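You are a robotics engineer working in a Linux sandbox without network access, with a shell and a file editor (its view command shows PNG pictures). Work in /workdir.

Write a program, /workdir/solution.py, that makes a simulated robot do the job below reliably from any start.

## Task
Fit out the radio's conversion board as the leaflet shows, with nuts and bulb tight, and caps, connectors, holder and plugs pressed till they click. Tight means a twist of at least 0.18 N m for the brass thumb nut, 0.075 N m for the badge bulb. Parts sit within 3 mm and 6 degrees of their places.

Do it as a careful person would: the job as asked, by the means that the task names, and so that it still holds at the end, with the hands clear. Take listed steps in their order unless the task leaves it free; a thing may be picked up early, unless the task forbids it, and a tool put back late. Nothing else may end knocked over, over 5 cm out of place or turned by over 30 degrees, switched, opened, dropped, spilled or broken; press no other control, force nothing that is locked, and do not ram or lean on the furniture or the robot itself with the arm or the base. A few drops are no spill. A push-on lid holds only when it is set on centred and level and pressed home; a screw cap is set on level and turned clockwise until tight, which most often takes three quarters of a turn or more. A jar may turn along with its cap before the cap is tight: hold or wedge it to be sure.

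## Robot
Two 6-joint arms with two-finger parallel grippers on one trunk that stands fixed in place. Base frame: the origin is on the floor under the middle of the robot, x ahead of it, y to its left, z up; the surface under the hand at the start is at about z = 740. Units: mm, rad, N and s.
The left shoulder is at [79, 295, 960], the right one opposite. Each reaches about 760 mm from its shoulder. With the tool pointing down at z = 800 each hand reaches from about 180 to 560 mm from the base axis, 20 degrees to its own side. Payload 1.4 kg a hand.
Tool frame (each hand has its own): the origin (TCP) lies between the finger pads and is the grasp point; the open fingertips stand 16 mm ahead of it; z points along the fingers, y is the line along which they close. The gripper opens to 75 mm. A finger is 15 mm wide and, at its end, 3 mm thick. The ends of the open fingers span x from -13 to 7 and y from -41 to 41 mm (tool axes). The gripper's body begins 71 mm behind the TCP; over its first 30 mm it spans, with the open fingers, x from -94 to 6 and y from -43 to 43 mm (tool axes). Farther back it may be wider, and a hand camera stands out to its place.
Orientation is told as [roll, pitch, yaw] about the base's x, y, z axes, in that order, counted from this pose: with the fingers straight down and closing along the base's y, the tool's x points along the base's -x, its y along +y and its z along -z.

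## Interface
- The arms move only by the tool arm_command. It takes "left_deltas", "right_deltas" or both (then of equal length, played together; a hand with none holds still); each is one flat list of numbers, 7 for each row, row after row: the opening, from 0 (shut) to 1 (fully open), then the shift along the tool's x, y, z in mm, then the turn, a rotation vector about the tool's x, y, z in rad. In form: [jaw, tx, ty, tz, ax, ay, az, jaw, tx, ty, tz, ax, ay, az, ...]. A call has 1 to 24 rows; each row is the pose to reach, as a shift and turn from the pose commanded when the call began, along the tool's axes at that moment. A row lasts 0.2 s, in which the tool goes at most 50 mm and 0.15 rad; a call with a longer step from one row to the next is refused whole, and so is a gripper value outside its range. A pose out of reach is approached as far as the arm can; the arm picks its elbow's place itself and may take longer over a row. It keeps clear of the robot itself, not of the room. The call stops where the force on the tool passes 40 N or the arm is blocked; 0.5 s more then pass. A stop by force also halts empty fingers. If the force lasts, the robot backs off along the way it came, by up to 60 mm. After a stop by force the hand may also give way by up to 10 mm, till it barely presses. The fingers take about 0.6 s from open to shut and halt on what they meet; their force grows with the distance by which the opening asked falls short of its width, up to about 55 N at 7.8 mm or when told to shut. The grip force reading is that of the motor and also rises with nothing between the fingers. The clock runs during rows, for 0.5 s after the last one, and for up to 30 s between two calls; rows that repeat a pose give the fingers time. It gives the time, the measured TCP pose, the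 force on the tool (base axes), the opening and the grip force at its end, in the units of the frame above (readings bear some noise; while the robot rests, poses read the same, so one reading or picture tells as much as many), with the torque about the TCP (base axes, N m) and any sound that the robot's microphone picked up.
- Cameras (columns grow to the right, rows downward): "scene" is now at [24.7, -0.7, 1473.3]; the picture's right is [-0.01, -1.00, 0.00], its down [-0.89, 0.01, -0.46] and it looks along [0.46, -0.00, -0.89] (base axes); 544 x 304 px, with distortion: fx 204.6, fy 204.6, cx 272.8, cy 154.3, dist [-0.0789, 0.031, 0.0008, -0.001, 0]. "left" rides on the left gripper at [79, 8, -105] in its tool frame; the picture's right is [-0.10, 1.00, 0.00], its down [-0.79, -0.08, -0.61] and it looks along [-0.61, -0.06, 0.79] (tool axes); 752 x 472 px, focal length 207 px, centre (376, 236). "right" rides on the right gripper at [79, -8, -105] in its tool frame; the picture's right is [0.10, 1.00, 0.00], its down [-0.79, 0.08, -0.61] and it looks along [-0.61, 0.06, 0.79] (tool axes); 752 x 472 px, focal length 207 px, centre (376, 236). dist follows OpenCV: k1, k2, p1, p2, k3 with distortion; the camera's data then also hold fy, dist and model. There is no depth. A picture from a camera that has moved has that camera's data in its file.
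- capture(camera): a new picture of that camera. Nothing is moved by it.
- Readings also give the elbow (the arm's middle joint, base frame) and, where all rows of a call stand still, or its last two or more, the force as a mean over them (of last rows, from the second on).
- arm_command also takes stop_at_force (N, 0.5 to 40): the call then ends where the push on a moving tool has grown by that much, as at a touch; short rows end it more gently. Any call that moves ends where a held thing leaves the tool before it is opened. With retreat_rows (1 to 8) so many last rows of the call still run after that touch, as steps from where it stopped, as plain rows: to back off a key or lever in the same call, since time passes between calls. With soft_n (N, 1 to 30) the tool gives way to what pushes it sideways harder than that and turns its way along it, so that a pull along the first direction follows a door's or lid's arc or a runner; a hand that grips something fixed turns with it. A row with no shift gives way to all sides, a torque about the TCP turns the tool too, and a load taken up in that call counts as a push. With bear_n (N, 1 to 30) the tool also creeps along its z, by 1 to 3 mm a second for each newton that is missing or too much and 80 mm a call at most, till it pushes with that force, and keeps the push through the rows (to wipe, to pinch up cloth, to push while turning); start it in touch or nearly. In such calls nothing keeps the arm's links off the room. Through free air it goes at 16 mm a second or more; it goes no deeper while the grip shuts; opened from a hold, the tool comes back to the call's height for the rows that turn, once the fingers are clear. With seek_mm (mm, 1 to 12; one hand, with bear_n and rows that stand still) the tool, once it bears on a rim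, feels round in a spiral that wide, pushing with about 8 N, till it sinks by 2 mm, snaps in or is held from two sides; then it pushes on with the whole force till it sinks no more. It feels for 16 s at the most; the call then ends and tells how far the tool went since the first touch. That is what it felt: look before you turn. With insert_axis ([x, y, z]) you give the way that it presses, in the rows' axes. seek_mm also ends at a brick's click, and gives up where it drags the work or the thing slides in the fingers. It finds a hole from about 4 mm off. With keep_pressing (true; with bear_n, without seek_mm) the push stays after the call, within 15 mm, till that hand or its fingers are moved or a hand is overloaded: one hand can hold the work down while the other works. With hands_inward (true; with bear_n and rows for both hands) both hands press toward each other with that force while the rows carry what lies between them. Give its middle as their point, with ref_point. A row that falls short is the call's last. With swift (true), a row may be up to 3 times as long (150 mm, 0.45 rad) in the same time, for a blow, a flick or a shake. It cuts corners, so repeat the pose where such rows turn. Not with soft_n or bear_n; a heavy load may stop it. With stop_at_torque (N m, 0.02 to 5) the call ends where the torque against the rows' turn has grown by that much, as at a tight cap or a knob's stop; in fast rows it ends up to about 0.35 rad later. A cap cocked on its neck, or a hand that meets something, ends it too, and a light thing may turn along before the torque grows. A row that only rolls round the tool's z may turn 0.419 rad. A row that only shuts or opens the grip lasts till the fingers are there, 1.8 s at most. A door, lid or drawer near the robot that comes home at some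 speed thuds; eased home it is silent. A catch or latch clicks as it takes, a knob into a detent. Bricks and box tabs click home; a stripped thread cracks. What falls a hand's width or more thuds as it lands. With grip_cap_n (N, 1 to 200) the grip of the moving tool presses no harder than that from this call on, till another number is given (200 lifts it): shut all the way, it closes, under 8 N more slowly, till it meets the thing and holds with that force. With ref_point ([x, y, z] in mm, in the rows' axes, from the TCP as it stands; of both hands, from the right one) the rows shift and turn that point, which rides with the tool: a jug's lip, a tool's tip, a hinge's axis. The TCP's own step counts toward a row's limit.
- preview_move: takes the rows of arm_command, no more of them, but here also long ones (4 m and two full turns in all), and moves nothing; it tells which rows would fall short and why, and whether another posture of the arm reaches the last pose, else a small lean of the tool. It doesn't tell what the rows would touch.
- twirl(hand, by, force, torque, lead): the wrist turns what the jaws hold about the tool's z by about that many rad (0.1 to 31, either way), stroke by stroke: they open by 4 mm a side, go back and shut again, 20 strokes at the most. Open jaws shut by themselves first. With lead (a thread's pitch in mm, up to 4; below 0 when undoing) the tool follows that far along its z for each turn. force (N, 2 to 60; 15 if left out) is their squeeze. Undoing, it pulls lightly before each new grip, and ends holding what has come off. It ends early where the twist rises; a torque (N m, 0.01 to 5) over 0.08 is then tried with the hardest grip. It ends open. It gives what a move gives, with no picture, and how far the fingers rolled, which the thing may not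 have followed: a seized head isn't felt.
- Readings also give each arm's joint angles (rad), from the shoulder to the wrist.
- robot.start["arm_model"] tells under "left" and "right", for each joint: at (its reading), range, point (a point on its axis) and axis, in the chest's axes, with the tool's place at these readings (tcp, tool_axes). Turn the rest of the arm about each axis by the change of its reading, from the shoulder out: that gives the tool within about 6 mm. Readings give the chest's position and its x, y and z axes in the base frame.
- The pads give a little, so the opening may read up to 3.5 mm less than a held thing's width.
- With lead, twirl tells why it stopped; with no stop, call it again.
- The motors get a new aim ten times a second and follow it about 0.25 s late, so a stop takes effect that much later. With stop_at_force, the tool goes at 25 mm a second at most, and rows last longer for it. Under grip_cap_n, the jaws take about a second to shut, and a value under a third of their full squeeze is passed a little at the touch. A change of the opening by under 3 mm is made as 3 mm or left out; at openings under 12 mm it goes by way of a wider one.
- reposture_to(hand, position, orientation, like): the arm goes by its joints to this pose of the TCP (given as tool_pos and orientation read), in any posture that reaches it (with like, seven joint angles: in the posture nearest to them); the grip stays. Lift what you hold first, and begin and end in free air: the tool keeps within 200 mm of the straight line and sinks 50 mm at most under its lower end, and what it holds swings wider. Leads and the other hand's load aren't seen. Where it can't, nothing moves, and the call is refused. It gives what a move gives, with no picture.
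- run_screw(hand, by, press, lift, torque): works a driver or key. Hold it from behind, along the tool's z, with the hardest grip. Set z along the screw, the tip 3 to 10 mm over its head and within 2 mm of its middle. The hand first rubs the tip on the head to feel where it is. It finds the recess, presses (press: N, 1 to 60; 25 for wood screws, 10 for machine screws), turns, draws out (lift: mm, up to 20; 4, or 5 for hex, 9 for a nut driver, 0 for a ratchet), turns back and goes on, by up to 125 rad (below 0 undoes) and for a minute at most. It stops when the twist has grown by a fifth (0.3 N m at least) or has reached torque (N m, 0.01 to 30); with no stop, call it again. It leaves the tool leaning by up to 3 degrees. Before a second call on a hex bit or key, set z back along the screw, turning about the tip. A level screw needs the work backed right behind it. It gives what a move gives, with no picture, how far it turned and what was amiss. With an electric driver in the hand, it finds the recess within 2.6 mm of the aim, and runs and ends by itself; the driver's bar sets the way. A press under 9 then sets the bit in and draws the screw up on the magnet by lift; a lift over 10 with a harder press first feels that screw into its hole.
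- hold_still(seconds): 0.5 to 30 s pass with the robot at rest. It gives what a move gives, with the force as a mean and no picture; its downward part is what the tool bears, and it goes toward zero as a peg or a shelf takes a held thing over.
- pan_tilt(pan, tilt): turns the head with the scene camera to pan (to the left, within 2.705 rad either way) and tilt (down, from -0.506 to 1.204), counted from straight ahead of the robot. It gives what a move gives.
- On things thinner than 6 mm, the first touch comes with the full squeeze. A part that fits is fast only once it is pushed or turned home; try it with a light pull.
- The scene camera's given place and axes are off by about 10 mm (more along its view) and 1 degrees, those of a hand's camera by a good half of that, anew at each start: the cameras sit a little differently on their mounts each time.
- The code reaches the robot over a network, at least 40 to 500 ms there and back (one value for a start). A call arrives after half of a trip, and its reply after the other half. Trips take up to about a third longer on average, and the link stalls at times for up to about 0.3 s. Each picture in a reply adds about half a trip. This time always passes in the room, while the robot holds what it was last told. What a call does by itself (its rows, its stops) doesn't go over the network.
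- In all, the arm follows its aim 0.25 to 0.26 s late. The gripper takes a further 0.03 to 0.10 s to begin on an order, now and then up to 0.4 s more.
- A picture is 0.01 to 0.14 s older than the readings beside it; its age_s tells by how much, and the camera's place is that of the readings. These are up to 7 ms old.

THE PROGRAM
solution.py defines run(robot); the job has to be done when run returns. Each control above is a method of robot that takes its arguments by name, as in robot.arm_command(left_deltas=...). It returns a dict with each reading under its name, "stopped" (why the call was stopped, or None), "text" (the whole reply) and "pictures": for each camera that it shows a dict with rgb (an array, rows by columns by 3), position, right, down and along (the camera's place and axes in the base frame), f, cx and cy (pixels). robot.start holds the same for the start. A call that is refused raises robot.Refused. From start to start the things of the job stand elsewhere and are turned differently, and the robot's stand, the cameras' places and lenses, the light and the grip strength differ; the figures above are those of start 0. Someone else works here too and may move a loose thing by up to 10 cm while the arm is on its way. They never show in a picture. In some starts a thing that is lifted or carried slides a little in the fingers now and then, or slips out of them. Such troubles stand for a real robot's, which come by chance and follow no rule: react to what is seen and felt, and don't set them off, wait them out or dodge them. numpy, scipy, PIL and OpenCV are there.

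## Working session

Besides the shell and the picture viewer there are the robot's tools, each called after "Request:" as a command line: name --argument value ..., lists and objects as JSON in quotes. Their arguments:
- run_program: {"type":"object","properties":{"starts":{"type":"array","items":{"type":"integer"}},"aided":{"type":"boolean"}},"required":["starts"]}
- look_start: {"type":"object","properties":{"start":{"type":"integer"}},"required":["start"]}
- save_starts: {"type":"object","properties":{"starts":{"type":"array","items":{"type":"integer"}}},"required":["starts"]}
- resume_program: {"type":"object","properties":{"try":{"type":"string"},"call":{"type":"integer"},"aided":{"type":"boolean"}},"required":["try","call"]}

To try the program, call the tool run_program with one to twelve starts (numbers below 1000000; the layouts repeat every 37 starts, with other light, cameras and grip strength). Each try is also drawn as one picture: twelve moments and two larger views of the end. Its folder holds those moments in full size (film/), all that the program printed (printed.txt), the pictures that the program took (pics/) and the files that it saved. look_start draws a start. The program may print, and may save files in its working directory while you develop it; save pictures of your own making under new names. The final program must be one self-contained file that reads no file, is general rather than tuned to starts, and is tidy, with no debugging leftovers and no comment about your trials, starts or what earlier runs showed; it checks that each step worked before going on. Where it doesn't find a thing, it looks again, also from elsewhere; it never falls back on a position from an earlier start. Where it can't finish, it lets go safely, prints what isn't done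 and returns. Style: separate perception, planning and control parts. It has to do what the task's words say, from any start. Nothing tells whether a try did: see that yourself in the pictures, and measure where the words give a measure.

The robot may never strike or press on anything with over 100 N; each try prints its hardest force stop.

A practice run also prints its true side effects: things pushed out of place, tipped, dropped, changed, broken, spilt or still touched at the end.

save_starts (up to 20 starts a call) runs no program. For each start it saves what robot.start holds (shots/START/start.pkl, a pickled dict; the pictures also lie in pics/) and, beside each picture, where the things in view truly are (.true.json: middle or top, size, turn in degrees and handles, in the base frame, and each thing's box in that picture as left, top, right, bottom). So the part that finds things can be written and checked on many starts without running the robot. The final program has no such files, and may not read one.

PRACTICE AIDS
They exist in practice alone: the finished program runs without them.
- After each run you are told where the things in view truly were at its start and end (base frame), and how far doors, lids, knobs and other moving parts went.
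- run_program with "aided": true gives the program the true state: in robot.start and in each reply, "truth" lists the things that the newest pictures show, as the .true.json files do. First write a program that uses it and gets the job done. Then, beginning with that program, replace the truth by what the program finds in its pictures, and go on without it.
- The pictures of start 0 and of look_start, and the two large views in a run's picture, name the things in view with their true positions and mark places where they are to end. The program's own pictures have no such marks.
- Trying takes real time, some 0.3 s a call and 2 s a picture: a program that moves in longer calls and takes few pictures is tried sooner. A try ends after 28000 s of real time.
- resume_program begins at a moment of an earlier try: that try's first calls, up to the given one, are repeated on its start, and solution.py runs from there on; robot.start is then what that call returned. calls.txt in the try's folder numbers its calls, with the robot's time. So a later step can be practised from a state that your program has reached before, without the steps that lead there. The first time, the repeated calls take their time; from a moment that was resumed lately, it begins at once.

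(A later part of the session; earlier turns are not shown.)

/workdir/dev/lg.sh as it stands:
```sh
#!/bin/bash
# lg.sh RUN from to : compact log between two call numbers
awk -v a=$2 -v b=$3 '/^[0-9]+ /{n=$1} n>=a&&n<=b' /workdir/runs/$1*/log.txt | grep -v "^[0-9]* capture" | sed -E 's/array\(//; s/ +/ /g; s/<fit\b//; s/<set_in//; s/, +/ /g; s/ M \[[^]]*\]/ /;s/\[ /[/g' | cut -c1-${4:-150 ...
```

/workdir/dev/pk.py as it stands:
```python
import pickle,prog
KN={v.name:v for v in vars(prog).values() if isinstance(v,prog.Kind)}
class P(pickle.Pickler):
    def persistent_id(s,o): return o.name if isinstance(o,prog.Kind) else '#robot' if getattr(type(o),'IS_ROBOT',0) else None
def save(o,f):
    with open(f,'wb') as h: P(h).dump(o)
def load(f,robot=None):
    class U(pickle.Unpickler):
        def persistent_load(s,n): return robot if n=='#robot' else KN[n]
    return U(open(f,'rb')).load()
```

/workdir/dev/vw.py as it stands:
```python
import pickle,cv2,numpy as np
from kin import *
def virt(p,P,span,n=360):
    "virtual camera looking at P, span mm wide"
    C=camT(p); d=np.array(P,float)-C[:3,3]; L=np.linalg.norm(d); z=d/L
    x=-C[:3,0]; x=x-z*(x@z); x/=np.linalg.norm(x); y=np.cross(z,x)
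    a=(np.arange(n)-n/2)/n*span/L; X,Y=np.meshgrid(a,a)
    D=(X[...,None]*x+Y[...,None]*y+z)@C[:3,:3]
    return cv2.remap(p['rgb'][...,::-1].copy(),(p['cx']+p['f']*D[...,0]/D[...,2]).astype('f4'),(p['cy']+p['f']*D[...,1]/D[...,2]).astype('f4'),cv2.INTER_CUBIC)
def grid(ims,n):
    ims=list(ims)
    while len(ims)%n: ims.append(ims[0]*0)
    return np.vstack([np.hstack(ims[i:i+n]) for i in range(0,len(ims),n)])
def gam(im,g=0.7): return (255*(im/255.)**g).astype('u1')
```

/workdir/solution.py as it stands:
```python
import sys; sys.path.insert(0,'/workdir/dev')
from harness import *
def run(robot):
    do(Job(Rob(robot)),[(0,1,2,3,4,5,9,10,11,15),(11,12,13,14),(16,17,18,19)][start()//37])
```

View /workdir/start0/pics/000_scene.png

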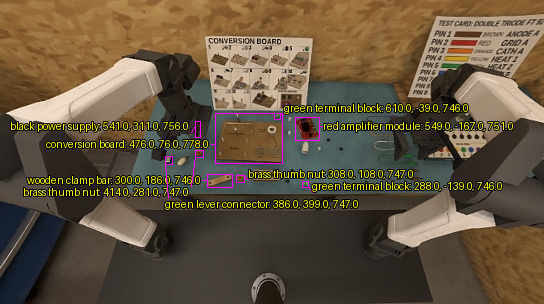

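```bash
cd /workdir; dev/lg.sh 023_start74 178 222 170
```

```text
 track board True (719 0.6 4.0 [-0.23 0.59 0.96 0.01 -0.05 0.01]))
 track lever connector True (207 0.79 1.5 [-0.24 -0.01 -0.01 -1.4  -0.29 0.37]))
 RESTS [-0.13 0.19 -0.01 -0.25 0.93 0.25]
CHECKPOINT 178
STEP fit 18 lamp holder
 LEG lamp holder [444. -150. 753.] right cost 1.7 yaw -11 tilt 40 -> yaw -78 tilt -50 final width 26
179 314s r travel<pick<fetch 18 [434.6 -137.9 790.6] F [-0.5 1.1 1.4]  gap 39.8 0.1
 track board True (815 0.72 26.7 [-0.4  -3.44 1.51 -0.01 0.19 -0.17]))
 track lamp holder True (105 0.75 17.3 [-0.48 -1.39 0.93 -0.14 -0.21 0.17]))
181 316s r glide<pick<fetch 2 [430.3 -142.3 777.9] F [0.1 1.5 1.5]  gap 39.8 0.0
182 318s r glide<pick<fetch 3 [430.3 -143.1 763. ] F [-1.9 -1.5 2.4]  gap 39.8 0.1
 track lamp holder True (107 0.71 7.3 [0.05 -1.6  0.52 -0.14 -0.4  -0.18]))
184 320s r settle<pick<fetch 4 [431. -143.9 762.2] F [-2.2 -1. 1.8]  gap 39.8 0.1
185 322s r close<pick<fetch 2 [431.1 -143.9 761.5] F [-2.61 -1.29 1.79]  gap 25.0 54.7
186 323s r glide<rise<pick 3 [430.4 -143.9 785.1] F [0.4 0.8 -1.8]  gap 25.0 54.9
 track lamp holder True (85 0.59 1.3 [0.85 -0.27 -0.59 0.05 0.32 0.06]))
188 328s r travel<come_over 18 [526.3 -17.8 858.2] F [-1. 1.4 -0.7]  gap 25.0 55.2
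 track board True (930 0.81 27.8 [-2.81 -1.13 0.58 0.45 0.15 0.05]))
 track lamp holder True (89 0.61 0.5 [-0.06 0.21 -0.77 0.34 0.14 0. ]))
190 330s r glide<come_over 4 [522.9 -16.3 814.8] F [-0.2 0. 1.6]  gap 25.0 54.6
 at [-1.68 0.48 24.06 0.12 0.13 -0. ]
 track board True (1053 0.8 16.0 [-1.8  -0.94 -0.3  0.25 -0.01 -0.06]))
 track lamp holder True (91 0.74 0.2 [0.05 0.09 -0.39 0.03 -0.1  -0. ]))
 seen [-1.04 1.25 23.58 0.26 0.19 -0. ] slid [0.27 -0.02 0.71 -0.02 0.67 -0.03]
192 333s r glide 3 [522.3 -15.3 805.3] F [0.5 -1.2 0.8]  gap 25.0 54.5
 at [-0.68 0.16 14.73 0.13 0.12 -0. ]
 track board True (1078 0.79 9.4 [-1.65 0.  -0.19 0.16 0.02 0. ]))
 track lamp holder True (91 0.59 0.1 [0.  0.09 -0.32 0.01 0.01 -0. ]))
 seen [-0.9 1.08 13.62 0.3 0.22 -0. ] slid [0.22 -0.02 0.77 -0.02 0.66 -0.02]
194 335s r settle 4 [522.4 -15.3 804.1] F [-5.8 -1.1 1.7]  gap 25.0 54.8
 at [-0.63 -0.06 13.54 0.32 0.23 -0. ]
195 336s r glide 4 [522. -14.2 800.4] F [0.1 -2.7 4.5]  gap 25.0 55.8
 at [2.12 0.43 9.87 0.32 -1.22 -0. ]
 MISSED [-0.87 1.98] next [0. -0.5]
196 338s r glide 4 [520.4 -13.6 804.6] F [4.2 -0.2 -2.1]  gap 25.0 54.9
 at [3.06 1.83 14.02 0.31 -1.74 0. ]
197 340s r glide 3 [521.8 -15.1 804.2] F [4. 1.3 -0.5]  gap 25.0 55.3
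 at [1.26 1.17 13.49 0.4 -0.72 -0. ]
 track board True (1073 0.77 17.1 [-2.6  0.86 -0.06 0.12 0.01 0.12]))
 track lamp holder True (91 0.59 0.1 [-0.01 0.04 -0.27 -0.13 0.03 0. ]))
 seen [0.36 1.58 12.52 0.54 -0.63 -0. ] slid [0.13 -0.02 0.75 -0.01 0.56 -0.01]
199 342s r settle 4 [523.4 -15.8 806.4] F [-0.6 0.3 0.4]  gap 25.0 55.2
 at [0.76 -0.55 15.71 0.22 -0.65 -0. ]
200 344s r settle 4 [522.1 -15.9 804.6] F [-5.3 -0.6 0.9]  gap 25.0 55.0
 at [0.07 0.51 13.78 -0.03 -0.24 0. ]
201 345s r glide 4 [522.1 -15. 800.4] F [5. -1.1 3. ]  gap 25.0 54.9
 at [2.38 0.48 9.66 -0.2 -1.45 -0. ]
 MISSED [-0.97 2.23] next [0.5 -0.5]
202 347s r glide 4 [522.1 -14. 804.8] F [5.5 0.3 -2.4]  gap 25.0 55.1
 at [2.1 -0.12 14. -0.29 -1.22 0. ]
203 349s r glide 3 [523.7 -16.3 803.6] F [-2.9 0. -0.3]  gap 25.0 55.5
 at [-0.24 -0.57 12.69 -0.02 0.08 0. ]
 track board True (1076 0.8 10.2 [-2.1  0.25 -0.19 0.04 0.06 0.09]))
 track lamp holder True (91 0.57 0.0 [0.  0.02 -0.2  -0.12 0.04 -0. ]))
 seen [-0.83 0.19 11.88 0.02 0.1 -0. ] slid [0.05 -0.02 0.74 -0.01 0.46 -0.01]
205 351s r settle 4 [521.9 -16.8 805.6] F [2.1 0.3 0.2]  gap 25.0 55.1
 at [-0.72 0.81 14.84 0.05 0.21 0. ]
206 353s r settle 4 [523.4 -15.8 805. ] F [-7.4 -1.6 1.7]  gap 25.0 55.1
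 at [-0.41 -1.02 14.17 -0.12 0.15 0. ]
207 354s r glide 4 [523. -16.1 799.9] F [-5.5 -0.6 4.4]  gap 25.0 55.0
 at [1.08 -0.17 9.18 0. -1.07 0. ]
 MISSED [-0.06 1.1 ] next [0. -1.]
208 356s r glide 4 [522.4 -16.5 806. ] F [2.4 0.6 -1.7]  gap 25.0 54.6
 at [0.93 0.49 15.27 -0.21 -1.07 -0. ]
209 358s r glide 3 [522.8 -17.3 804.4] F [2.6 1.3 -0.5]  gap 25.0 55.3
 at [-0.71 0.34 13.58 -0.11 -0.15 0. ]
 track board False (1072 0.16 2.4 [0.45 0.68 0.07 0.03 -0.06 -0.07]))
 track board True (1073 0.79 16.6 [-2.65 0.96 -0.11 0.05 0.1  0.11]))
 track lamp holder True (91 0.58 0.0 [-0.  0.07 -0.2  0.03 0.06 -0. ]))
 seen [-1.75 0.7 12.7 -0.02 -0.14 0. ] slid [0.04 -0.02 0.79 -0. 0.5 -0. ]
211 360s r settle 4 [521.6 -16.6 805.4] F [-6.5 -0.9 1.8]  gap 25.0 54.9
 at [-0.98 0.49 14.69 -0.14 -0.15 -0. ]
212 362s r glide 4 [522.1 -15.1 799.5] F [-7.2 -2.2 4.8]  gap 25.0 55.4
 at [1.75 -0.15 8.86 -0.2 -1.53 -0. ]
 MISSED [-0.22 1.75] next [0. -1.]
213 364s r glide 4 [522.3 -15.9 803.4] F [1.2 0. -2.4]  gap 25.0 55.3
 at [1.34 0.12 12.72 -0.2 -1.25 0. ]
214 365s r glide 3 [523.6 -16.8 804. ] F [3.6 0.7 0.6]  gap 25.0 55.0
 at [-0.72 -0.75 13.21 0.07 -0.06 0. ]
 track board True (1073 0.78 11.9 [-2.24 0.65 -0.26 0.04 0.06 0.12]))
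 track lamp holder True (91 0.57 0.0 [-0.  0.03 -0.1  -0.02 0.04 0. ]))
 seen [-1.75 -0.12 12.34 0.21 -0.1 0. ] slid [0.02 -0.02 0.8 -0. 0.49 -0. ]
216 367s r settle 4 [521.3 -15.5 803.5] F [4.9 0.5 -1.6]  gap 25.0 55.2
 at [-1.09 0.15 12.91 0.17 -0.16 0. ]
217 369s r glide 4 [522.5 -16. 800.2] F [-2.9 -0.6 4.8]  gap 25.0 54.8
 at [0.59 -0.21 9.63 0.14 -0.97 0. ]
 MISSED [0.08 0.62] next [0. -1.5]
218 371s r glide 4 [522.5 -15.4 806.9] F [6.1 0.5 -2.9]  gap 25.0 54.5
 at [0.95 -0.53 16.27 -0.15 -1.07 0. ]
219 372s r glide 3 [521.6 -17.2 804.1] F [7.7 0.9 -1.6]  gap 25.0 55.6
 at [-0.79 0.98 13.31 -0.12 -0.15 0. ]
 track board True (1072 0.79 10.9 [-2.04 0.82 -0.1  0.04 0.02 0.05]))
 track lamp holder True (91 0.59 0.0 [0.  0.02 -0.03 -0.01 0.04 0. ]))
 seen [-1.62 1.77 12.02 -0.04 -0.16 -0. ] slid [0.02 -0.02 0.79 0. 0.49 0. ]
221 374s r settle 4 [521.1 -17.9 805.6] F [-5.6 -0.8 1.1]  gap 25.0 54.8
 at [-1.54 1.46 14.88 0.06 0.1 0. ]
222 376s r settle 4 [522.9 -16.9 805.8] F [-3.4 -0.3 1.8]  gap 25.0 55.1
 at [-1.28 -0.61 15.04 -0.04 0.1 -0. ]
```

```bash
cd /workdir; grep -h LEG runs/023_start*/log.txt | cut -c1-150
```

```text
  LEG spacer [612. 146. 747.] left cost 1.7 yaw 104 tilt -20 -> yaw -122 tilt -20 final width 12
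  LEG spacer [518. -85. 747.] left cost 1.8 yaw -45 tilt 35 -> yaw -17 tilt 35 final width 12
  LEG spacer [530. -96. 747.] left cost 1.9 yaw -45 tilt 35 -> yaw -17 tilt 35 final width 12
  LEG spacer [607.  91. 747.] left cost 1.8 yaw -45 tilt 30 -> yaw -18 tilt 30 final width 12
  LEG spacer [603.  57. 747.] left cost 1.8 yaw 0 tilt 35 -> yaw -18 tilt 35 final width 12
  LEG spacer [593. -89. 747.] right cost 2.0 yaw 45 tilt 40 -> yaw 57 tilt 40 final width 12
  LEG spacer [615.  58. 747.] left cost 1.8 yaw 0 tilt 35 -> yaw -33 tilt 35 final width 12
  LEG spacer [ 543. -110.  747.] right cost 1.8 yaw -45 tilt 30 -> yaw 57 tilt 30 final width 12
  LEG spacer [ 440. -204.  747.] right cost 1.7 yaw 14 tilt 30 -> yaw 57 tilt 30 final width 12
  LEG spacer [ 438. -204.  747.] right cost 1.8 yaw 14 tilt 35 -> yaw 57 tilt 35 final width 12
  LEG spacer [ 440. -202.  747.] right cost 1.8 yaw 14 tilt 35 -> yaw 57 tilt 35 final width 12
  LEG spacer [ 442. -201.  747.] right cost 1.8 yaw 14 tilt 35 -> yaw 57 tilt 35 final width 12
  LEG spacer [ 439. -201.  747.] right cost 1.8 yaw 14 tilt 30 -> yaw 57 tilt 30 final width 12
  LEG spacer [397. 186. 762.] left cost 1.5 yaw -120 tilt -0 -> yaw -123 tilt -0 final width 12
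  LEG amplifier [ 551. -163.  751.] right cost 1.5 yaw -74 tilt -20 -> yaw 177 tilt -20 final width 38
  LEG amplifier [ 551. -165.  751.] right cost 1.5 yaw -75 tilt -20 -> yaw 177 tilt -20 final width 38
  LEG cap [343. -89. 746.] right cost 2.9 yaw 26 tilt -25 -> yaw 45 tilt 50 [344. 214. 742.] width 12
  LEG cap [344. 214. 748.] left cost 1.3 yaw 75 tilt 0 -> yaw -108 tilt -0 final width 12
  LEG terminal block [613. -38. 747.] left cost 2.9 yaw -38 tilt 40 -> yaw 105 tilt -45 [310. 306. 740.] width 17
  LEG terminal block [ 290. -136.  747.] right cost 2.4 yaw 84 tilt -30 -> yaw -3 tilt 60 final width 17
  LEG terminal block [613. -34. 747.] left cost 3.1 yaw -38 tilt 40 -> yaw 135 tilt -45 [304. 401. 740.] width 17
  LEG terminal block [306. 402. 751.] left cost 1.4 yaw -49 tilt -5 -> yaw -4 tilt -5 final width 17
  LEG terminal block [ 290. -136.  747.] right cost 2.3 yaw 84 tilt -30 -> yaw -4 tilt 60 final width 17
  LEG terminal block [ 290. -136.  747.] right cost 2.4 yaw 84 tilt -30 -> yaw -4 tilt 60 final width 17
  LEG power supply [544. 316. 756.] left cost 1.7 yaw 32 tilt 20 -> yaw -94 tilt 20 final width 43
  LEG plug [468. 445. 746.] left cost 2.8 yaw -9 tilt 5 -> yaw 105 tilt 5 [455. 330. 746.] width 11.6
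  LEG plug [529. 371. 746.] left cost 1.8 yaw 61 tilt 40 -> yaw 87 tilt -50 final width 11.6
  LEG plug [529. 374. 746.] left cost 1.8 yaw 21 tilt 40 -> yaw 86 tilt -50 final width 11.6
  LEG plug [534. 377. 746.] left cost 2.0 yaw 3 tilt 35 -> yaw 101 tilt -55 final width 11.6
  LEG plug [535. 376. 746.] left cost 1.9 yaw -0 tilt 35 -> yaw 102 tilt -55 final width 11.6
  LEG plug [538. 374. 746.] left cost 1.8 yaw -4 tilt 40 -> yaw 87 tilt -50 final width 11.6
  LEG plug [540. 374. 746.] left cost 1.8 yaw -7 tilt 40 -> yaw 87 tilt -50 final width 11.6
  LEG plug [543. 375. 746.] left cost 2.0 yaw -8 tilt 35 -> yaw 102 tilt -55 final width 11.6
  LEG power supply [543. 312. 756.] left cost 1.7 yaw 31 tilt 20 -> yaw -93 tilt 20 final width 43
  LEG power supply [543. 310. 756.] left cost 1.7 yaw 31 tilt 25 -> yaw -93 tilt 25 final width 43
  LEG clamp bar [301. 187. 746.] left cost 1.6 yaw -70 tilt 15 -> yaw -2 tilt 15 final width 22
  LEG thumb nut [415. 282. 747.] left cost 1.4 yaw -105 tilt -10 -> yaw -137 tilt -10 final width 26
  LEG lever connector [390. 400. 747.] left cost 1.5 yaw -1 tilt -0 -> yaw -93 tilt -0 final width 20
  LEG lever connector [658. 399. 747.] left cost 2.7 yaw 29 tilt 35 -> yaw -60 tilt 35 [ 355. -160.  740.] width 30
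  LEG lever connector [ 356. -162.  747.] right cost 1.5 yaw 30 tilt 0 -> yaw 87 tilt 0 final width 20
  LEG lamp holder [ 444. -150.  753.] right cost 1.7 yaw -11 tilt 40 -> yaw -78 tilt -50 final width 26
  LEG lamp holder [ 444. -151.  753.] right cost 1.7 yaw -11 tilt 40 -> yaw -78 tilt -50 final width 26
  LEG lamp holder [ 442. -152.  753.] right cost 1.7 yaw -11 tilt 40 -> yaw -78 tilt -50 final width 26
  LEG lamp holder [ 443. -147.  753.] right cost 1.6 yaw -10 tilt 40 -> yaw -78 tilt -50 final width 26
  LEG lamp holder [ 443. -144.  753.] right cost 1.8 yaw -10 tilt 45 -> yaw -78 tilt -45 final width 26
  LEG lamp holder [ 443. -146.  753.] right cost 1.8 yaw -10 tilt 40 -> yaw -78 tilt -50 final width 26
  LEG lamp holder [ 443. -147.  753.] right cost 1.7 yaw -10 tilt 40 -> yaw -78 tilt -50 final width 26
  LEG lamp holder [ 442. -149.  753.] right cost 1.9 yaw -9 tilt 40 -> yaw -78 tilt -50 final width 26
```

```bash
cd /workdir; cat runs/019_start74/solution.py | head -60; ls runs/017_start74 runs/019_start74; grep -n "holder" runs/017_start74/log.txt | head -20
```

```text
import sys; sys.path.insert(0,'/workdir/dev')
from harness import *
def turned(M,a,c): return twist(np.r_[0,0,0,0,0,a],c)@M
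def run(robot):
    nut='start37' in os.getcwd()
    job,rob=resume(robot,'017_start37/ck87.pkl' if nut else '017_start74/ck145.pkl'); f=job.fitter; sc=job.scene
    place=job.places[13 if nut else 19]; hand=[h for h in f.hands.values() if h.held][0]; th=hand.held; arm=hand.arm; e=th.kind.entry
    spin=inv(place.pose)@aligned(th.kind,place.pose,th.pose)
    def tool(h,a=0): return shifted(place.pose,h*UP)@spin@pose(rot('z',a))@inv(th.local)
    A=np.arange(-180,181,15)*DEG
    log('room',[(round(a/DEG),round(float(arm.reach(tool(5,a))[1]),2),round(float(job.planner.clearance(tool(0,a)[None],gripper_balls(arm.gap+8))[0]),1)) for a in A])
    for h in np.arange(e,e-13,-2.):
        hand.glide(tool(h),.15,0); w=where(place,th); log('   h',h,w)
        if w[2]>h+2.5: break
    v=hand.look(); sc.track_board(v); sc.track_held(v,th); log('  seen',where(place,th))
    ck(job,rob)
    h=w[2]-2
    for a in (-10,-20,-30,-45):
        hand.glide(tool(h,a*DEG),.6,0); log('   a',a,where(place,th))
    v=hand.look(); sc.track_board(v); sc.track_held(v,th); log('  seen',where(place,th))
    hand.glide(tool(h+6,-45*DEG),.2,0); log('   pull',where(place,th))
    v=hand.look(); sc.track_board(v); sc.track_held(v,th); log('  seen',where(place,th))
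runs/017_start74:
calls.txt
ck103.pkl
ck117.pkl
ck129.pkl
ck145.pkl
ck30.pkl
ck43.pkl
ck56.pkl
ck90.pkl
film
film.png
log.txt
pics
printed.txt
solution.py
st

runs/019_start74:
calls.txt
ck150.pkl
film
film.png
log.txt
pics
printed.txt
solution.py
st
231:  LEG lamp holder [ 445. -150.  753.] right cost 1.7 yaw -11 tilt 40 -> yaw -78 tilt -50 final width 26
236:      track lamp holder True (104, 0.78, 12.1, array([-0.18, -1.04,  0.91, -0.18, -0.44,  0.08]))
242:      track lamp holder True (107, 0.68, 8.5, array([-0.19, -1.86,  0.32, -0.16, -0.37, -0.06]))
249:      track lamp holder True (85, 0.57, 0.8, array([ 0.27, -0.16, -0.41,  0.08,  0.45,  0.07]))
254:      track lamp holder True (90, 0.74, 0.3, array([-0.05, -0.02, -0.3 , -0.02,  0.12,  0.  ]))
259:      track lamp holder True (89, 0.6, 0.1, array([-0.02,  0.17, -0.1 ,  0.33,  0.03, -0.  ]))
283:      track lamp holder True (89, 0.55, 0.1, array([-0.03,  0.16, -0.24,  0.13,  0.05, -0.  ]))
290:      track lamp holder True (86, 0.64, 2.8, array([ 1.  , -0.8 ,  2.41, -0.4 , -0.99,  0.  ]))
317:      track lamp holder None None
323:      track lamp holder None None
```

```bash
cd /workdir; sed -n 250,296p runs/017_start74/log.txt | grep -v capture | sed -E 's/array\(//; s/ +/ /g' | cut -c1-190; cat runs/019_start74/log.txt | grep -v capture| sed -E 's/array\(//; s/ +/ /g' | cut -c1-190 | tail -32
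```

```text
113 206s r follow<travel<hover 21 [526.6 -15.7 811.8] F [-8.5 0.4 1.7] M [-0.06 -0.04 -0.02] gap 25.0 54.8
 miss [-1.45 0.67 1.22 0.76 0.47 -0.15]
 track board True (1038, 0.79, 29.1, [-2.62, -1.12, 0.81, 0.58, -0.11, -0.03]))
 track lamp holder True (90, 0.74, 0.3, [-0.05, -0.02, -0.3 , -0.02, 0.12, 0. ]))
115 208s r follow<glide<hover 3 [523. -16.3 804.1] F [1.7 0.4 1. ] M [-0.08 0.01 -0.02] gap 25.0 54.9
 miss [ 0.79 0.67 0.13 0.45 -0.29 -0.2 ]
 track board True (1063, 0.8, 10.5, [-1.31, -0.73, 0.45, 0.18, -0.1 , -0.07]))
 track lamp holder True (89, 0.6, 0.1, [-0.02, 0.17, -0.1 , 0.33, 0.03, -0. ]))
117 210s r follow<settle<hover 4 [522.6 -15.7 803.8] F [-5.4 -0.8 1.7] M [-0.08 -0.05 -0.03] gap 25.0 54.5
 miss [ 0.55 0.3 0.61 0.16 -0.09 0.2 ]
CHECKPOINT 117
118 212s r follow<glide<put_click 3 [523.2 -15.3 801.4] F [-0.8 -0.5 3.3] M [-0.08 0.02 -0.05] gap 25.0 55.0
 miss [ 0.23 -0.45 -3.97 -0.37 -0.11 0.24]
 h 7.0 [ 1.4 -0.1 11. 0.04 -0.4 -0. ]
119 213s r follow<glide<put_click 2 [522.8 -13.7 800.7] F [-7.7 -3.2 5.1] M [-0.09 -0.03 0.02] gap 25.0 54.9
 miss [ 0.43 -1.75 -7.29 -1.3 -0.62 0.26]
 h 3.0 [ 3.31 -0.02 10.42 0.34 -1.41 -0. ]
120 214s r follow<glide<put_click 2 [522.1 -13.9 800. ] F [-0.6 -2.5 6.7] M [-0.13 0.11 0. ] gap 25.0 55.1
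 miss [ 1.52 -2.17 -10.61 -1.8 -0.84 0.18]
 h -1.0 [ 3.98 0.91 9.8 0.45 -1.94 -0. ]
121 216s r push<put_click<<module> 4 [522.8 -14.7 798.1] F [-7.25 -3.01 8.9 ] M [-0.03 0.09 -0.03] gap 25.0 55.1
 F 4 [ 3.2 0.49 8.01 0.61 -2.15 0. ]
122 218s r push<put_click<<module> 4 [522.5 -14.8 797.1] F [ 2.74 -3.26 10.8 ] M [-0.08 0.13 -0.03] gap 25.0 54.8
 F 8 [ 3.33 0.89 7.06 0.77 -2.4 0. ]
123 219s r push<put_click<<module> 4 [522. -14.8 795.7] F [ 0.55 -5.07 14.85] M [-0.04 0.07 0.03] gap 25.0 55.2
 F 12 [ 3.03 1.15 5.59 0.5 -2.26 -0. ]
124 221s r push<put_click<<module> 4 [521.9 -15.1 787.9] F [ 0.44 -2.34 13.72] M [-0.12 0.04 0. ] gap 25.0 55.5 heard: snap
 F 16 [-0.2 0.81 -2.41 0.51 -0.36 -0. ]
125 223s r push<put_click<<module> 4 [522.8 -13.8 792.6] F [-2.9 -3.1 1.8] M [ 0. 0.03 -0.01] gap 25.0 54.8
 track board True (1071, 0.77, 13.1, [-2.41, 0.9 , -0.25, 0.04, 0.02, 0.11]))
 track lamp holder True (89, 0.55, 0.1, [-0.03, 0.16, -0.24, 0.13, 0.05, -0. ]))
 seen [ 0.45 0.1 1.67 0.3 -1.33 -0. ]
127 225s r open<let_go<finish 1 [522.8 -13.3 791.2] F [ 0.02 -0.92 0.73] M [0.04 0.05 0. ] gap 34.0 0.1
128 227s r follow<glide<let_go 4 [525. -15.4 819.3] F [ 3.1 1.1 -2. ] M [-0.01 0.01 -0.01] gap 34.0 0.1
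 miss [-0.61 -0.41 1.88 -0.13 -0.34 0.01]
 track board True (1033, 0.78, 6.9, [-1.03, -0.33, 0.79, 0.13, -0.09, 0.02]))
 track lamp holder True (86, 0.64, 2.8, [ 1. , -0.8 , 2.41, -0.4 , -0.99, 0. ]))
 rests [-0.9 -1.09 1.28 -0.72 0.49 0. ]
CHECKPOINT 129
 LEG bulb [386. 339. 751.] left cost 1.5 yaw -30 tilt 50 -> yaw -153 tilt -41 final width 22.4
130 232s r follow<park<travel 17 [ 270. -485.7 995.6] F [-0.6 0.6 -0.3] M [-0.04 -0.01 -0.03] gap 74.8 0.0
 miss [-2.28 -0.23 4.5 -0.6 0.1 0.18]
131 236s l follow<travel<pick 14 [370.4 342.7 784.1] F [-0.2 0.5 1.9] M [-0.07 0.06 0. ] gap 36.0 0.0
room [(-180, -0.49, 10.5), (-165, -0.37, 10.5), (-150, -0.23, 10.5), (-135, -0.1, 10.5), (-120, 0.09, 10.5), (-105, -0.25, 10.5), (-90, -0.56, 10.5), (-75, -0.86, 10.5), (-60, -1.03, 10.5), 
146 259s l follow<glide<<module> 2 [522.5 -6.2 839.1] F [-0.1 -1.5 0.7] M [-0.02 0.01 0.01] gap 20.6 16.4
 h 18.0 [ 0.27 0.54 17.88 0.15 -0.17 -0. ]
147 260s l follow<glide<<module> 2 [522.7 -6.5 837.2] F [-4.9 5.4 2.7] M [-0.1 0.06 0.02] gap 20.6 16.5
 h 16.0 [ 0.56 0.41 15.99 0.22 -0.28 0. ]
148 261s l follow<glide<<module> 2 [522.8 -6.3 836.8] F [-1.3 -0.8 2.5] M [-0.04 0.1 0.02] gap 20.6 16.8
 h 14.0 [ 1.15 0.73 15.62 0.23 -0.51 0. ]
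149 263s l follow<glide<<module> 2 [523.2 -5.4 836.4] F [-1.3 -1.9 3.7] M [-0.02 0.09 -0.02] gap 20.6 16.5
 h 12.0 [ 1.51 1.1 15.26 0.25 -0.69 0. ]
 track board True (787, 0.75, 7.0, [-0.28, 0.46, 0.43, 0.36, 0.11, 0.03]))
 track bulb True (54, 0.94, 0.1, [-0.01, -0.01, -0.34, -0.04, 0.18, -0. ]))
 seen [ 1.09 -0.79 15.2 0.34 -0.34 0. ]
CHECKPOINT 150
151 265s l follow<glide<<module> 4 [522.5 -5.1 835. ] F [ 1. -5.4 1.6] M [-0.04 0.13 0.01] gap 20.6 16.4
 a -10 [ 0.35 1.23 14.16 0.66 -1.07 0. ]
152 266s l follow<glide<<module> 4 [521.9 -5.6 835.1] F [ 1.2 -1.3 0.9] M [ 0.02 -0.06 0.03] gap 20.6 16.4 left hand out of reach, approached as far as the arm can: row 2 (row 2: joint 6 at 
 a -20 [-0.11 1.27 14.24 0.73 -1.01 0. ]
153 269s l follow<glide<<module> 8 [519.9 -7.4 832.2] F [ 2.8 -2.6 -1.2] M [ 0.01 -0.01 0.01] gap 20.6 16.7 left hand out of reach, approached as far as the arm can: row 6 (row 6: joint 6 at
 a -30 [-0.84 1.79 11.38 1.15 -1.4 -0. ]
154 272s l follow<glide<<module> 14 [518.9 -8.8 832.4] F [ 4.3 -4.8 -2.5] M [ 0.04 -0.08 0.04] gap 20.6 16.7 left hand out of reach, approached as far as the arm can: row 11 (row 11: joint 6
 a -45 [-1.98 1.08 11.63 1.55 -1.84 -0. ]
 track board True (781, 0.77, 6.2, [-0.02, -0.6 , 0.82, 0.25, 0.04, -0.04]))
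 track bulb True (54, 0.82, 0.1, [ 0.09, 0.01, -0.09, 0.13, -0.03, 0. ]))
 seen [-1.83 0.21 11.15 1.72 -1.73 -0. ]
156 277s l follow<glide<<module> 17 [520.5 -6.8 825.8] F [-1.6 1.6 -0.7] M [ 0. -0.13 -0.12] gap 20.6 16.5 left hand out of reach, approached as far as the arm can: row 17 (row 17: the arm c
157 278s l follow<glide<<module> 17 [520.2 -6.5 826.4] F [-1.7 2.1 -0.3] M [ 0.05 -0.1 -0.13] gap 20.6 16.2 left hand out of reach, approached as far as the arm can: row 3 (row 3: the arm ca
158 282s l follow<glide<<module> 16 [518.6 -5.4 826.5] F [ 5.2 -5.8 -3.8] M [-0.02 -0.13 0.09] gap 20.6 16.9
 pull [-4.98 1.79 5.16 -0.3 1.33 0. ]
 track board True (821, 0.72, 49.0, [-1.56, -0.87, 1.76, 0.3 , 0.13, -0.68]))
 track bulb True (54, 0.66, 1.0, [-0.18, -0.12, -0.1 , 0.51, -0.76, 0.02]))
 seen [-2.8 0.56 4.31 -0.32 0.75 -0. ]
```

```bash
cd /workdir; grep -l seek runs/*/solution.py; for r in $(grep -l seek runs/*/solution.py); do d=$(dirname $r); echo == $d; grep -i -h "seek\|felt\|sank\|sunk" $d/log.txt $d/printed.txt | cut -c1-420 | head -8; done
```

```text
runs/014_start0/solution.py
== runs/014_start0
55 118s l seek<<module><_run_code<_run_module_as_main 2 [465.  192.  765.7] F [-2.27 -2.58  9.89] M [ 0.1  -0.09 -0.05] gap 10.9 33.2 the left tool went since the first touch: [0.5, 0.4, -0.1]
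83 177s r seek<<module><_run_code<_run_module_as_main 2 [459.4  94.3 777.6] F [-3.4  -1.59  9.33] M [-0.04  0.04 -0.09] gap 10.4 32.3 the right tool went since the first touch: [0.3, 0.3, 0.0]
```

```bash
cd /workdir; cat runs/014_start0/solution.py; grep -v capture runs/014_start0/log.txt | sed -E 's/array\(//; s/ +/ /g' | cut -c1-170 | awk '/^[0-9]+ /{n=$1} (n>=50&&n<=58)||(n>=79&&n<=86)'
```

```text
import sys; sys.path.insert(0,'/workdir/dev')
from harness import *
def run(robot):
    rob=Rob(robot); job=Job(rob); f=job.fitter; VERBOSE[0]=True
    f.find_board(); f.explore(); log('missing',[k.name for k in job.scene.missing()]); ck(job,rob)
    for i,place in enumerate(job.places[:5]):
        hand,leg=bring(job,place); tool=f.hover(hand,place,leg); th=hand.held; e=th.kind.entry; ck(job,rob)
        hand.glide(shifted(tool(e+1),(0,(0,2,-2,3,0)[i],0)),.15); log('   is',where(place,th))
        hand.seek(8,5); log('   is',where(place,th)); v=hand.look(); job.scene.track_board(v); job.scene.track_held(v,th); log('   seen',where(place,th))
        finish(job,hand,place); ck(job,rob)
50 96s l follow<glide<settle<hover 1 [463.9 188.9 797.7] F [-2.2 1.6 0.5] M [-0.03 0.07 -0.02] gap 10.9 33.4
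 miss [-0.49 0.56 -0.46 -0.14 -0.12 0.28]
51 97s l follow<glide<settle<hover 1 [463.9 189. 797.2] F [0.5 0.7 0.7] M [ 0.01 0.06 -0.04] gap 10.9 33.2
 miss [-0.48 0.47 0.02 -0.24 0.15 -0.06]
52 98s l follow<glide<settle<hover 1 [463.7 190.1 796.6] F [ 1.4 -0.4 0.7] M [0.03 0. 0.01] gap 10.9 33.1
 miss [-0.29 -0.64 0.62 -0.25 0.14 -0.06]
53 98s l follow<glide<settle<hover 1 [463.5 189.4 796.4] F [-1.4 0.5 0.4] M [-0.02 -0.02 -0.04] gap 10.7 33.3
 miss [-0.09 0.07 0.83 -0.24 0.14 -0.06]
CHECKPOINT 53
54 99s l follow<glide<<module> 1 [462.5 189.7 795.8] F [ 1.8 -1.1 -0.2] M [ 0.04 -0.01 -0.02] gap 10.7 33.3
 miss [ 0.88 -0.23 -0.56 -0.3 0.05 -0.04]
 is [ 0.23 -1.92 27.59 -0.12 0.28 0. ]
55 118s l seek<<module><_run_code<_run_module_as_main 2 [465. 192. 765.7] F [-2.27 -2.58 9.89] M [ 0.1 -0.09 -0.05] gap 10.9 33.2 the left tool went since the first touch
 is [-3.24 -1.22 -2.57 -0.44 0.45 -0. ]
 track board False (554, 0.18, 3.0, [ 0.39, -0.44, -0.1 , -0.06, -0.02, 0.04]))
 track board False (517, 0.52, 172.9, [ 0.99, 4.2 , -0.08, 0.29, 0.11, 0.47]))
 track board False (554, 0.18, 3.0, [ 0.39, -0.44, -0.1 , -0.06, -0.02, 0.04]))
 track board True (513, 0.62, 15.5, [ 1.64, 4.06, -1.31, 0.14, 0.16, 0.61]))
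 track spacer True (34, 0.79, 1.3, [ 0.37, 0.37, 1.63, -1.56, 1.06, -0. ]))
 seen [-0.69 1.31 -1.56 -0.26 -0.81 0. ]
57 120s l open<let_go<finish<<module> 1 [468.8 193.2 766.4] F [-4.12 -4.59 10.52] M [-0.01 0.13 0.04] gap 19.8 0.0
58 122s l follow<glide<let_go<finish 4 [470. 198.1 789.9] F [-0.2 0.2 -2.5] M [ 0.05 -0.04 0.01] gap 19.8 0.1
 miss [-1.17 -4.78 6.41 0.02 0.12 -0.71]
 track board False (508, 0.29, 9.5, [-0.23, 0.37, 0.7 , 0.08, -0.15, -0.09]))
 track board False (490, 0.65, 113.0, [-0.54, -2.88, 0.92, -0.35, -0.2 , -0.4 ]))
 track board False (508, 0.29, 9.5, [-0.23, 0.37, 0.7 , 0.08, -0.15, -0.09]))
 track board True (490, 0.68, 21.1, [-0.87, -2.9 , 1.43, -0.1 , -0.32, -0.3 ]))
 track spacer True (42, 0.79, 4.1, [ 2.33, 0.56, 2.49, -0.51, 0.66, -0.03]))
 rests [-1.02 1.41 -0.41 -0.11 -0.3 0. ]
CHECKPOINT 59
 LEG spacer [ 440. -203. 747.] right cost 1.6 yaw -90 tilt -15 -> yaw 163 tilt -15 final width 12
79 155s r follow<glide<settle<hover 1 [455. 91. 806.] F [5.2 6.5 0.1] M [-0.03 0.07 0. ] gap 10.4 31.7
 miss [ 0.7 0.24 1.62 0.05 -0.27 -0.05]
80 156s r follow<glide<settle<hover 1 [455.2 90.7 806. ] F [ 1.9 3.5 -1.4] M [ 0. -0.03 0.03] gap 10.4 32.8
 miss [ 0.47 0.59 1.61 0.06 -0.27 -0.04]
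81 157s r follow<glide<settle<hover 1 [455.1 91.1 807.7] F [-1.4 -2.8 -1.3] M [0.01 0.04 0.01] gap 10.4 31.8
 miss [ 0.54 0.18 -0.08 0.2 0.06 0.12]
CHECKPOINT 81
82 158s r follow<glide<<module> 2 [456.7 94.7 807.3] F [-5.1 -6.6 0.2] M [ 0.02 -0.02 0.03] gap 10.4 32.1
 miss [-1.11 -1.41 -1.62 -0.23 0.3 0.09]
 is [-0.28 -3.62 28.64 -0.31 0.22 0. ]
83 177s r seek<<module><_run_code<_run_module_as_main 2 [459.4 94.3 777.6] F [-3.4 -1.59 9.33] M [-0.04 0.04 -0.09] gap 10.4 32.3 the right tool went since the first touc
 is [-4.63 -2.61 -0.61 3.13 2.61 0. ]
 track board False (888, 0.32, 24.6, [-0.58, 0.64, -1.32, 0.31, -0.01, -0.15]))
 track board False (889, 0.58, 56.8, [ 1.3 , 0.5 , -1.51, 0.42, 0.04, -0.13]))
 track board False (888, 0.32, 24.6, [-0.58, 0.64, -1.32, 0.31, -0.01, -0.15]))
 track board True (888, 0.6, 27.4, [ 1.44, 0.51, -1.92, 0.25, 0.25, -0.17]))
 track spacer True (24, 0.58, 0.5, [-0.03, 0.01, -0.24, 0.73, 1.78, -0.12]))
 seen [-1.88 0.23 0.57 3.29 1.39 0. ]
85 179s r open<let_go<finish<<module> 1 [459.6 94.3 776.7] F [-1.63 3.84 12.6 ] M [ 0.01 0.11 -0.03] gap 17.9 0.0
```

```bash
cd /workdir; dev/lg.sh 023_start0 216 300 130 | grep -v "^ at\|settle" | sed -E 's/F \[[^]]*\]//' | head -110
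```

```text
 track board True (1194 0.67 4.4 [0.34 -0.57 0.92 -0.09 -0.12 -0.12]))
 track spacer True (50 0.89 0.5 [1.07 -0.8  0.22 -0.65 0.01 0. ]))
 RESTS [0.22 -0.03 0.58 -0.23 -0.14 -0. ]
CHECKPOINT 216
STEP fit 2 spacer
 LEG spacer [543. -110. 747.] right cost 1.8 yaw -45 tilt 30 -> yaw 57 tilt 30 final width 12
217 342s l park<travel<pick 16 [271.7 473.9 998.5]   gap 74.6 0.1
218 345s r travel<pick<fetch 15 [541.2 -102.4 796.1]   gap 26.0 0.1
 track board None None
 track spacer True (47 0.54 3.2 [0.1  -1.26 0.6  -0.12 -0.27 -0.18]))
220 347s r glide<pick<fetch 3 [539.5 -104.7 778.8]   gap 26.0 0.0
221 348s r glide<pick<fetch 3 [538.7 -106.1 763.3]   gap 26.0 0.2
 track spacer False (53 0.42 2.7 [0.06 -1.47 -0.28 0.04 -0.17 -0.17]))
224 352s r close<pick<fetch 2 [539.7 -105.2 761.8]   gap 10.4 33.1
225 354s r glide<rise<pick 3 [538.5 -106.7 782.5]   gap 10.4 33.1
 track spacer False (30 0.39 1.6 [0.27 -0.65 0.87 -0.05 0.01 0. ]))
 track spacer False (29 0.33 1.4 [1.53 -1.7  -0.06 -4.45 -4.6  0.07]))
 track spacer True (22 0.62 2.7 [6.79 -6.84 -4.26 5.14 5.46 0.05]))
227 358s r travel<come_over 17 [388.7 183.6 850.6]   gap 10.4 33.6
 track board True (680 0.8 4.4 [0.88 -0.12 0.89 0.14 -0.08 -0.02]))
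 track spacer False (28 0.04 2.2 [-2.14 -3.63 2.94 3.94 -2.55 0.03]))
 track spacer False (30 0.24 0.2 [-0.93 -1.37 0.87 -0.41 0.08 0.01]))
 track spacer False (29 0.2 0.1 [0.79 1.44 0.08 1.35 -1.3  0.01]))
229 360s r glide<come_over 4 [391.4 184.3 823.9]   gap 10.4 33.7
 track board True (712 0.67 3.2 [-0.56 0.1  0.26 0.01 0.03 0.12]))
 track spacer False (31 0.17 14.2 [-5.02 -8.95 6.66 0.83 -0.15 0.07]))
 track spacer False (27 0.18 0.9 [0.28 0.59 -0.99 -6.22 3.67 -0. ]))
 track spacer False (29 0.32 0.3 [-2.03 -3.26 1.4  -1.  0.35 -0. ]))
 seen [0.47 -0.75 39.7 0.36 0.03 -0. ] slid [-2.67 -0.11 4.93 0.14 7.43 -0.05]
231 362s r glide 3 [390.9 185.2 816.2]   gap 10.4 33.2
 track board True (708 0.64 1.8 [-0.23 -0.49 -0.45 -0.03 0.06 0.03]))
 track spacer False (40 0.17 19.2 [-5.55 -10.37 7.65 2.36 -0.67 0.11]))
 track spacer False (26 0.09 3.3 [-0.68 -1.31 5.46 0.55 -0.21 0.01]))
 track spacer False (29 0.22 0.1 [-0.27 -0.33 0.28 -1.77 0.8  0.01]))
 seen [-0.61 -1.42 32.72 0.14 0.39 0. ] slid [-2.68 -0.11 4.94 0.14 7.43 -0.05]
234 365s r glide 4 [389.7 184.5 801.3]   gap 10.4 33.3
235 367s r glide 5 [389.4 186. 781.7]   gap 10.4 33.1
 track board True (701 0.58 1.9 [0.08 -0.7  0.22 -0.05 -0.05 -0.01]))
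 track spacer True (16 0.52 0.3 [-0.64 -0.89 0.51 -0.87 0.43 0.01]))
 seen [1.07 -1.12 -1.35 -0.05 -1.4 -0. ] slid [-2.33 -0.05 4.23 0.17 8.27 -0.08]
237 368s r open<let_go 1 [389.5 187.4 781.6]   gap 18.5 0.1
238 370s r glide<rise<let_go 4 [390.8 185.4 806.9]   gap 18.5 0.1
 track board True (693 0.63 8.9 [-0.31 0.54 1.32 0.1  -0.08 0.1 ]))
 track spacer True (34 0.59 5.0 [-2.23 -0.89 -2.38 0.11 -0.61 0.01]))
240 376s r park<travel<observe 22 [269.1 -485.3 997.3]   gap 74.9 0.0
241 378s l travel<observe<views_of 10 [431.2 240.3 796.6]   gap 74.6 0.1
 track board True (455 0.74 6.4 [-0.33 -0.06 -1.03 -0.01 0.17 -0.04]))
 track spacer False (55 0.1 4.9 [1.52 -1.59 -0.52 0.2  0.22 0. ]))
243 384s l travel<observe<views_of 20 [432.2 145.6 799.5]   gap 74.6 0.1
 track board True (771 0.73 2.5 [-0.6  0.38 -0.31 -0.02 0.11 -0.13]))
 track spacer False (52 0.15 8.6 [-2.74 -0.81 -2.06 -0.05 -0.56 0.02]))
 TROUBLE the spacer is not in its place
245 385s l open<recover<do 1 [432. 145.6 799.4]   gap 74.6 0.1
246 386s l glide<recover<do 2 [431.9 145.9 802. ]   gap 74.6 0.1
 LEG spacer [440. -204. 747.] right cost 1.7 yaw 14 tilt 30 -> yaw 57 tilt 30 final width 12
247 392s l park<travel<pick 16 [272.7 471.3 997.9]   gap 74.6 0.2
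248 395s r travel<pick<fetch 12 [431. -207.5 794.2]   gap 26.0 0.0
 track board True (965 0.77 8.5 [0.96 0.4  -0.29 -0.06 0.39 -0.09]))
 track spacer True (47 0.65 1.0 [0.05 0.17 0.41 -0.16 -0.21 0.15]))
250 397s r glide<pick<fetch 3 [430.7 -206.4 777.9]   gap 26.0 0.1
251 398s r glide<pick<fetch 3 [432.7 -204.8 761.6]   gap 26.0 0.1
 track spacer False (53 0.28 2.9 [0.16 1.01 0.33 -0.57 -0.17 0.25]))
254 402s r close<pick<fetch 2 [433. -206.9 761.5]   gap 10.9 32.4
255 404s r glide<rise<pick 3 [433.8 -205.4 784.4]   gap 10.9 32.8
 track spacer True (31 0.61 0.5 [-0.4  -0.08 0.79 0.14 -0.74 0. ]))
257 408s r travel<come_over 13 [394.6 194.2 853.4]   gap 10.9 33.3
 track board True (612 0.78 6.8 [1.33 -0.41 0.21 0.07 0.02 -0.15]))
 track spacer False (31 0.29 0.1 [0.23 0.42 -0.37 0.42 -0.21 -0. ]))
 track spacer False (33 0.16 0.0 [0.16 0.27 0.13 -0.34 0.28 -0.02]))
 track spacer False (30 0.27 4.9 [-0.95 -1.31 -1.87 -27.42 17.77 0.1 ]))
259 409s r glide<come_over 4 [393.8 188.8 819.6]   gap 10.9 32.7
 track board True (732 0.74 6.6 [-0.04 0.37 0.52 0.1  -0.03 0.2 ]))
 track spacer False (31 0.34 0.0 [-0.23 -0.41 0.2  -0.02 0.01 0. ]))
 track spacer False (30 0.34 0.1 [-0.67 -1.09 0.74 0.42 -0.38 -0.01]))
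 track spacer False (33 0.47 2.6 [2.59 4.25 -4.28 -16.5  10.71 0.05]))
 seen [4.15 -1.24 36.61 0.01 -0.53 -0. ] slid [0.24 0.07 -0.56 0.25 -0.51 -0.22]
261 411s r glide 3 [395.9 192.6 814.5]   gap 10.9 33.0
 track board True (704 0.69 5.8 [-0.61 0.01 -0.75 0.01 0.05 0.12]))
 track spacer False (31 0.35 0.1 [-0.34 -0.6  0.41 -0.1  -0.01 -0. ]))
 track spacer False (33 0.21 0.0 [-0.02 -0.02 0.24 -0.59 0.31 0.02]))
 track spacer True (33 0.48 3.2 [2.9  4.44 -4.49 -17.97 11.86 -0.01]))
 seen [-2.32 -0.81 28.48 -0.04 -21.43 -0. ] slid [2.02 -0.04 3.13 0.17 20.86 -0.21]
265 422s r glide 4 [388.6 184. 803.8]   gap 10.9 32.8
266 424s r glide 5 [389.6 188.8 799.8]   gap 10.4 29.2 stops so far: 1 the hardest at 40 N stopped in row 5 (right 
 TROUBLE move stopped: stopped in row 5 (right hand): the force on the tool passed its limit at 40 N (the readings are from after 
267 426s r glide<rise<recover 6 [391.1 186.1 828.1]   gap 10.4 29.2 stops so far: 1 the hardest at 40 N
268 429s r travel<lay<recover 12 [427. -209.2 788.4]   gap 10.4 29.0 stops so far: 1 the hardest at 40 N
 track board True (937 0.74 29.1 [-1.46 3.08 -0.44 -0.11 0.38 -0.33]))
 track spacer False (31 0.37 15.0 [-9.78 -2.99 11.05 -0.35 0.63 0.04]))
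 track spacer False (26 0.34 4.3 [-3.09 -0.9  7.76 0.45 -1.62 -0.02]))
 track spacer False (26 0.34 1.2 [-1.75 -0.57 7.12 1.24 -3.98 -0.05]))
270 431s r glide<lay<recover 3 [426. -205.3 773.2]   gap 10.4 29.7 stops so far: 1 the hardest at 40 N
271 432s r glide<lay<recover 3 [427.2 -207.4 767. ]   gap 10.4 29.2 stops so far: 1 the hardest at 40 N
272 433s r open<let_go<lay 1 [427.5 -207.3 766.5]   gap 19.2 0.1 stops so far: 1 the hardest at 40 N
273 435s r glide<rise<let_go 4 [427.5 -209. 795.3]   gap 19.2 0.0 stops so far: 1 the hardest at 40 N
 track spacer True (48 0.93 0.5 [-3.33 -0.38 0.59 -0.18 0.09 -0.06]))
275 436s r open<recover<do 1 [427.5 -209. 795.3]   gap 26.3 0.0 stops so far: 1 the hardest at 40 N
276 437s r glide<recover<do 3 [426.7 -207.7 806.5]   gap 26.3 0.0 stops so far: 1 the hardest at 40 N
 LEG spacer [438. -204. 747.] right cost 1.8 yaw 14 tilt 35 -> yaw 57 tilt 35 final width 12
277 441s r travel<pick<fetch 3 [426.4 -206. 791.6]   gap 26.3 0.1 stops so far: 1 the hardest at 40 N
 track board True (923 0.72 18.7 [-0.19 1.83 -0.15 -0.08 0.32 -0.43]))
 track spacer True (49 0.79 1.1 [-1.76 -0.81 0.5  -0.04 -0.05 -0.04]))
279 442s r glide<pick<fetch 3 [426.8 -206.4 777.6]   gap 26.3 0.1 stops so far: 1 the hardest at 40 N
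280 444s r glide<pick<fetch 3 [425.5 -206.1 761.6]   gap 26.3 0.1 stops so far: 1 the hardest at 40 N
 track spacer True (52 0.52 0.3 [-1.06 -0.21 0.66 0.07 -0.29 0. ]))
282 446s r close<pick<fetch 2 [426.8 -205.8 761.9]   gap 10.1 33.0 stops so far: 1 the hardest at 40 N
283 448s r glide<rise<pick 3 [426.9 -206.6 785.9]   gap 10.1 33.0 stops so far: 1 the hardest at 40 N
 track spacer False (32 0.46 1.3 [-1.82 -0.54 -0.13 0.23 -0.52 0. ]))
 track spacer True (32 0.55 0.3 [-1.75 -0.5  -0.18 0.38 -1.39 -0. ]))
285 451s r travel<come_over 13 [395.3 192. 857.1]   gap 10.1 33.5 stops so far: 1 the hardest at 40 N
```

```bash
cd /workdir/dev; OMP_NUM_THREADS=1 python3 sv.py 023_start0 222 226 253 258 s30
```

```text
Traceback (most recent call last):
  File "/workdir/dev/sv.py", line 20, in <module>
    cv2.imwrite('/workdir/v/a.png',grid([panel(sys.argv[1],n,span[0],dots='p' not in a) for n in ns],4))
                                         ~~~~~^^^^^^^^^^^^^^^^^^^^^^^^^^^^^^^^^^^^^^^^^
  File "/workdir/dev/sv.py", line 10, in panel
    s,im,v=load(run,n); bodies=[(pk.KN[k].solids,M) for k,M,h in s['things']]; g=gripper_bodies(s['tool'],s['gap'])
           ~~~~^^^^^^^
  File "/workdir/dev/sv.py", line 7, in load
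    d=glob.glob(f'/workdir/runs/{run}*')[0]; s=pickle.load(open(f'{d}/st/{n}.pkl','rb')); im=cv2.imread(f'{d}/st/{n}.jpg')
                                                           ~~~~^^^^^^^^^^^^^^^^^^^^^^^^
FileNotFoundError: [Errno 2] No such file or directory: '/workdir/runs/023_start0/st/253.pkl'
```

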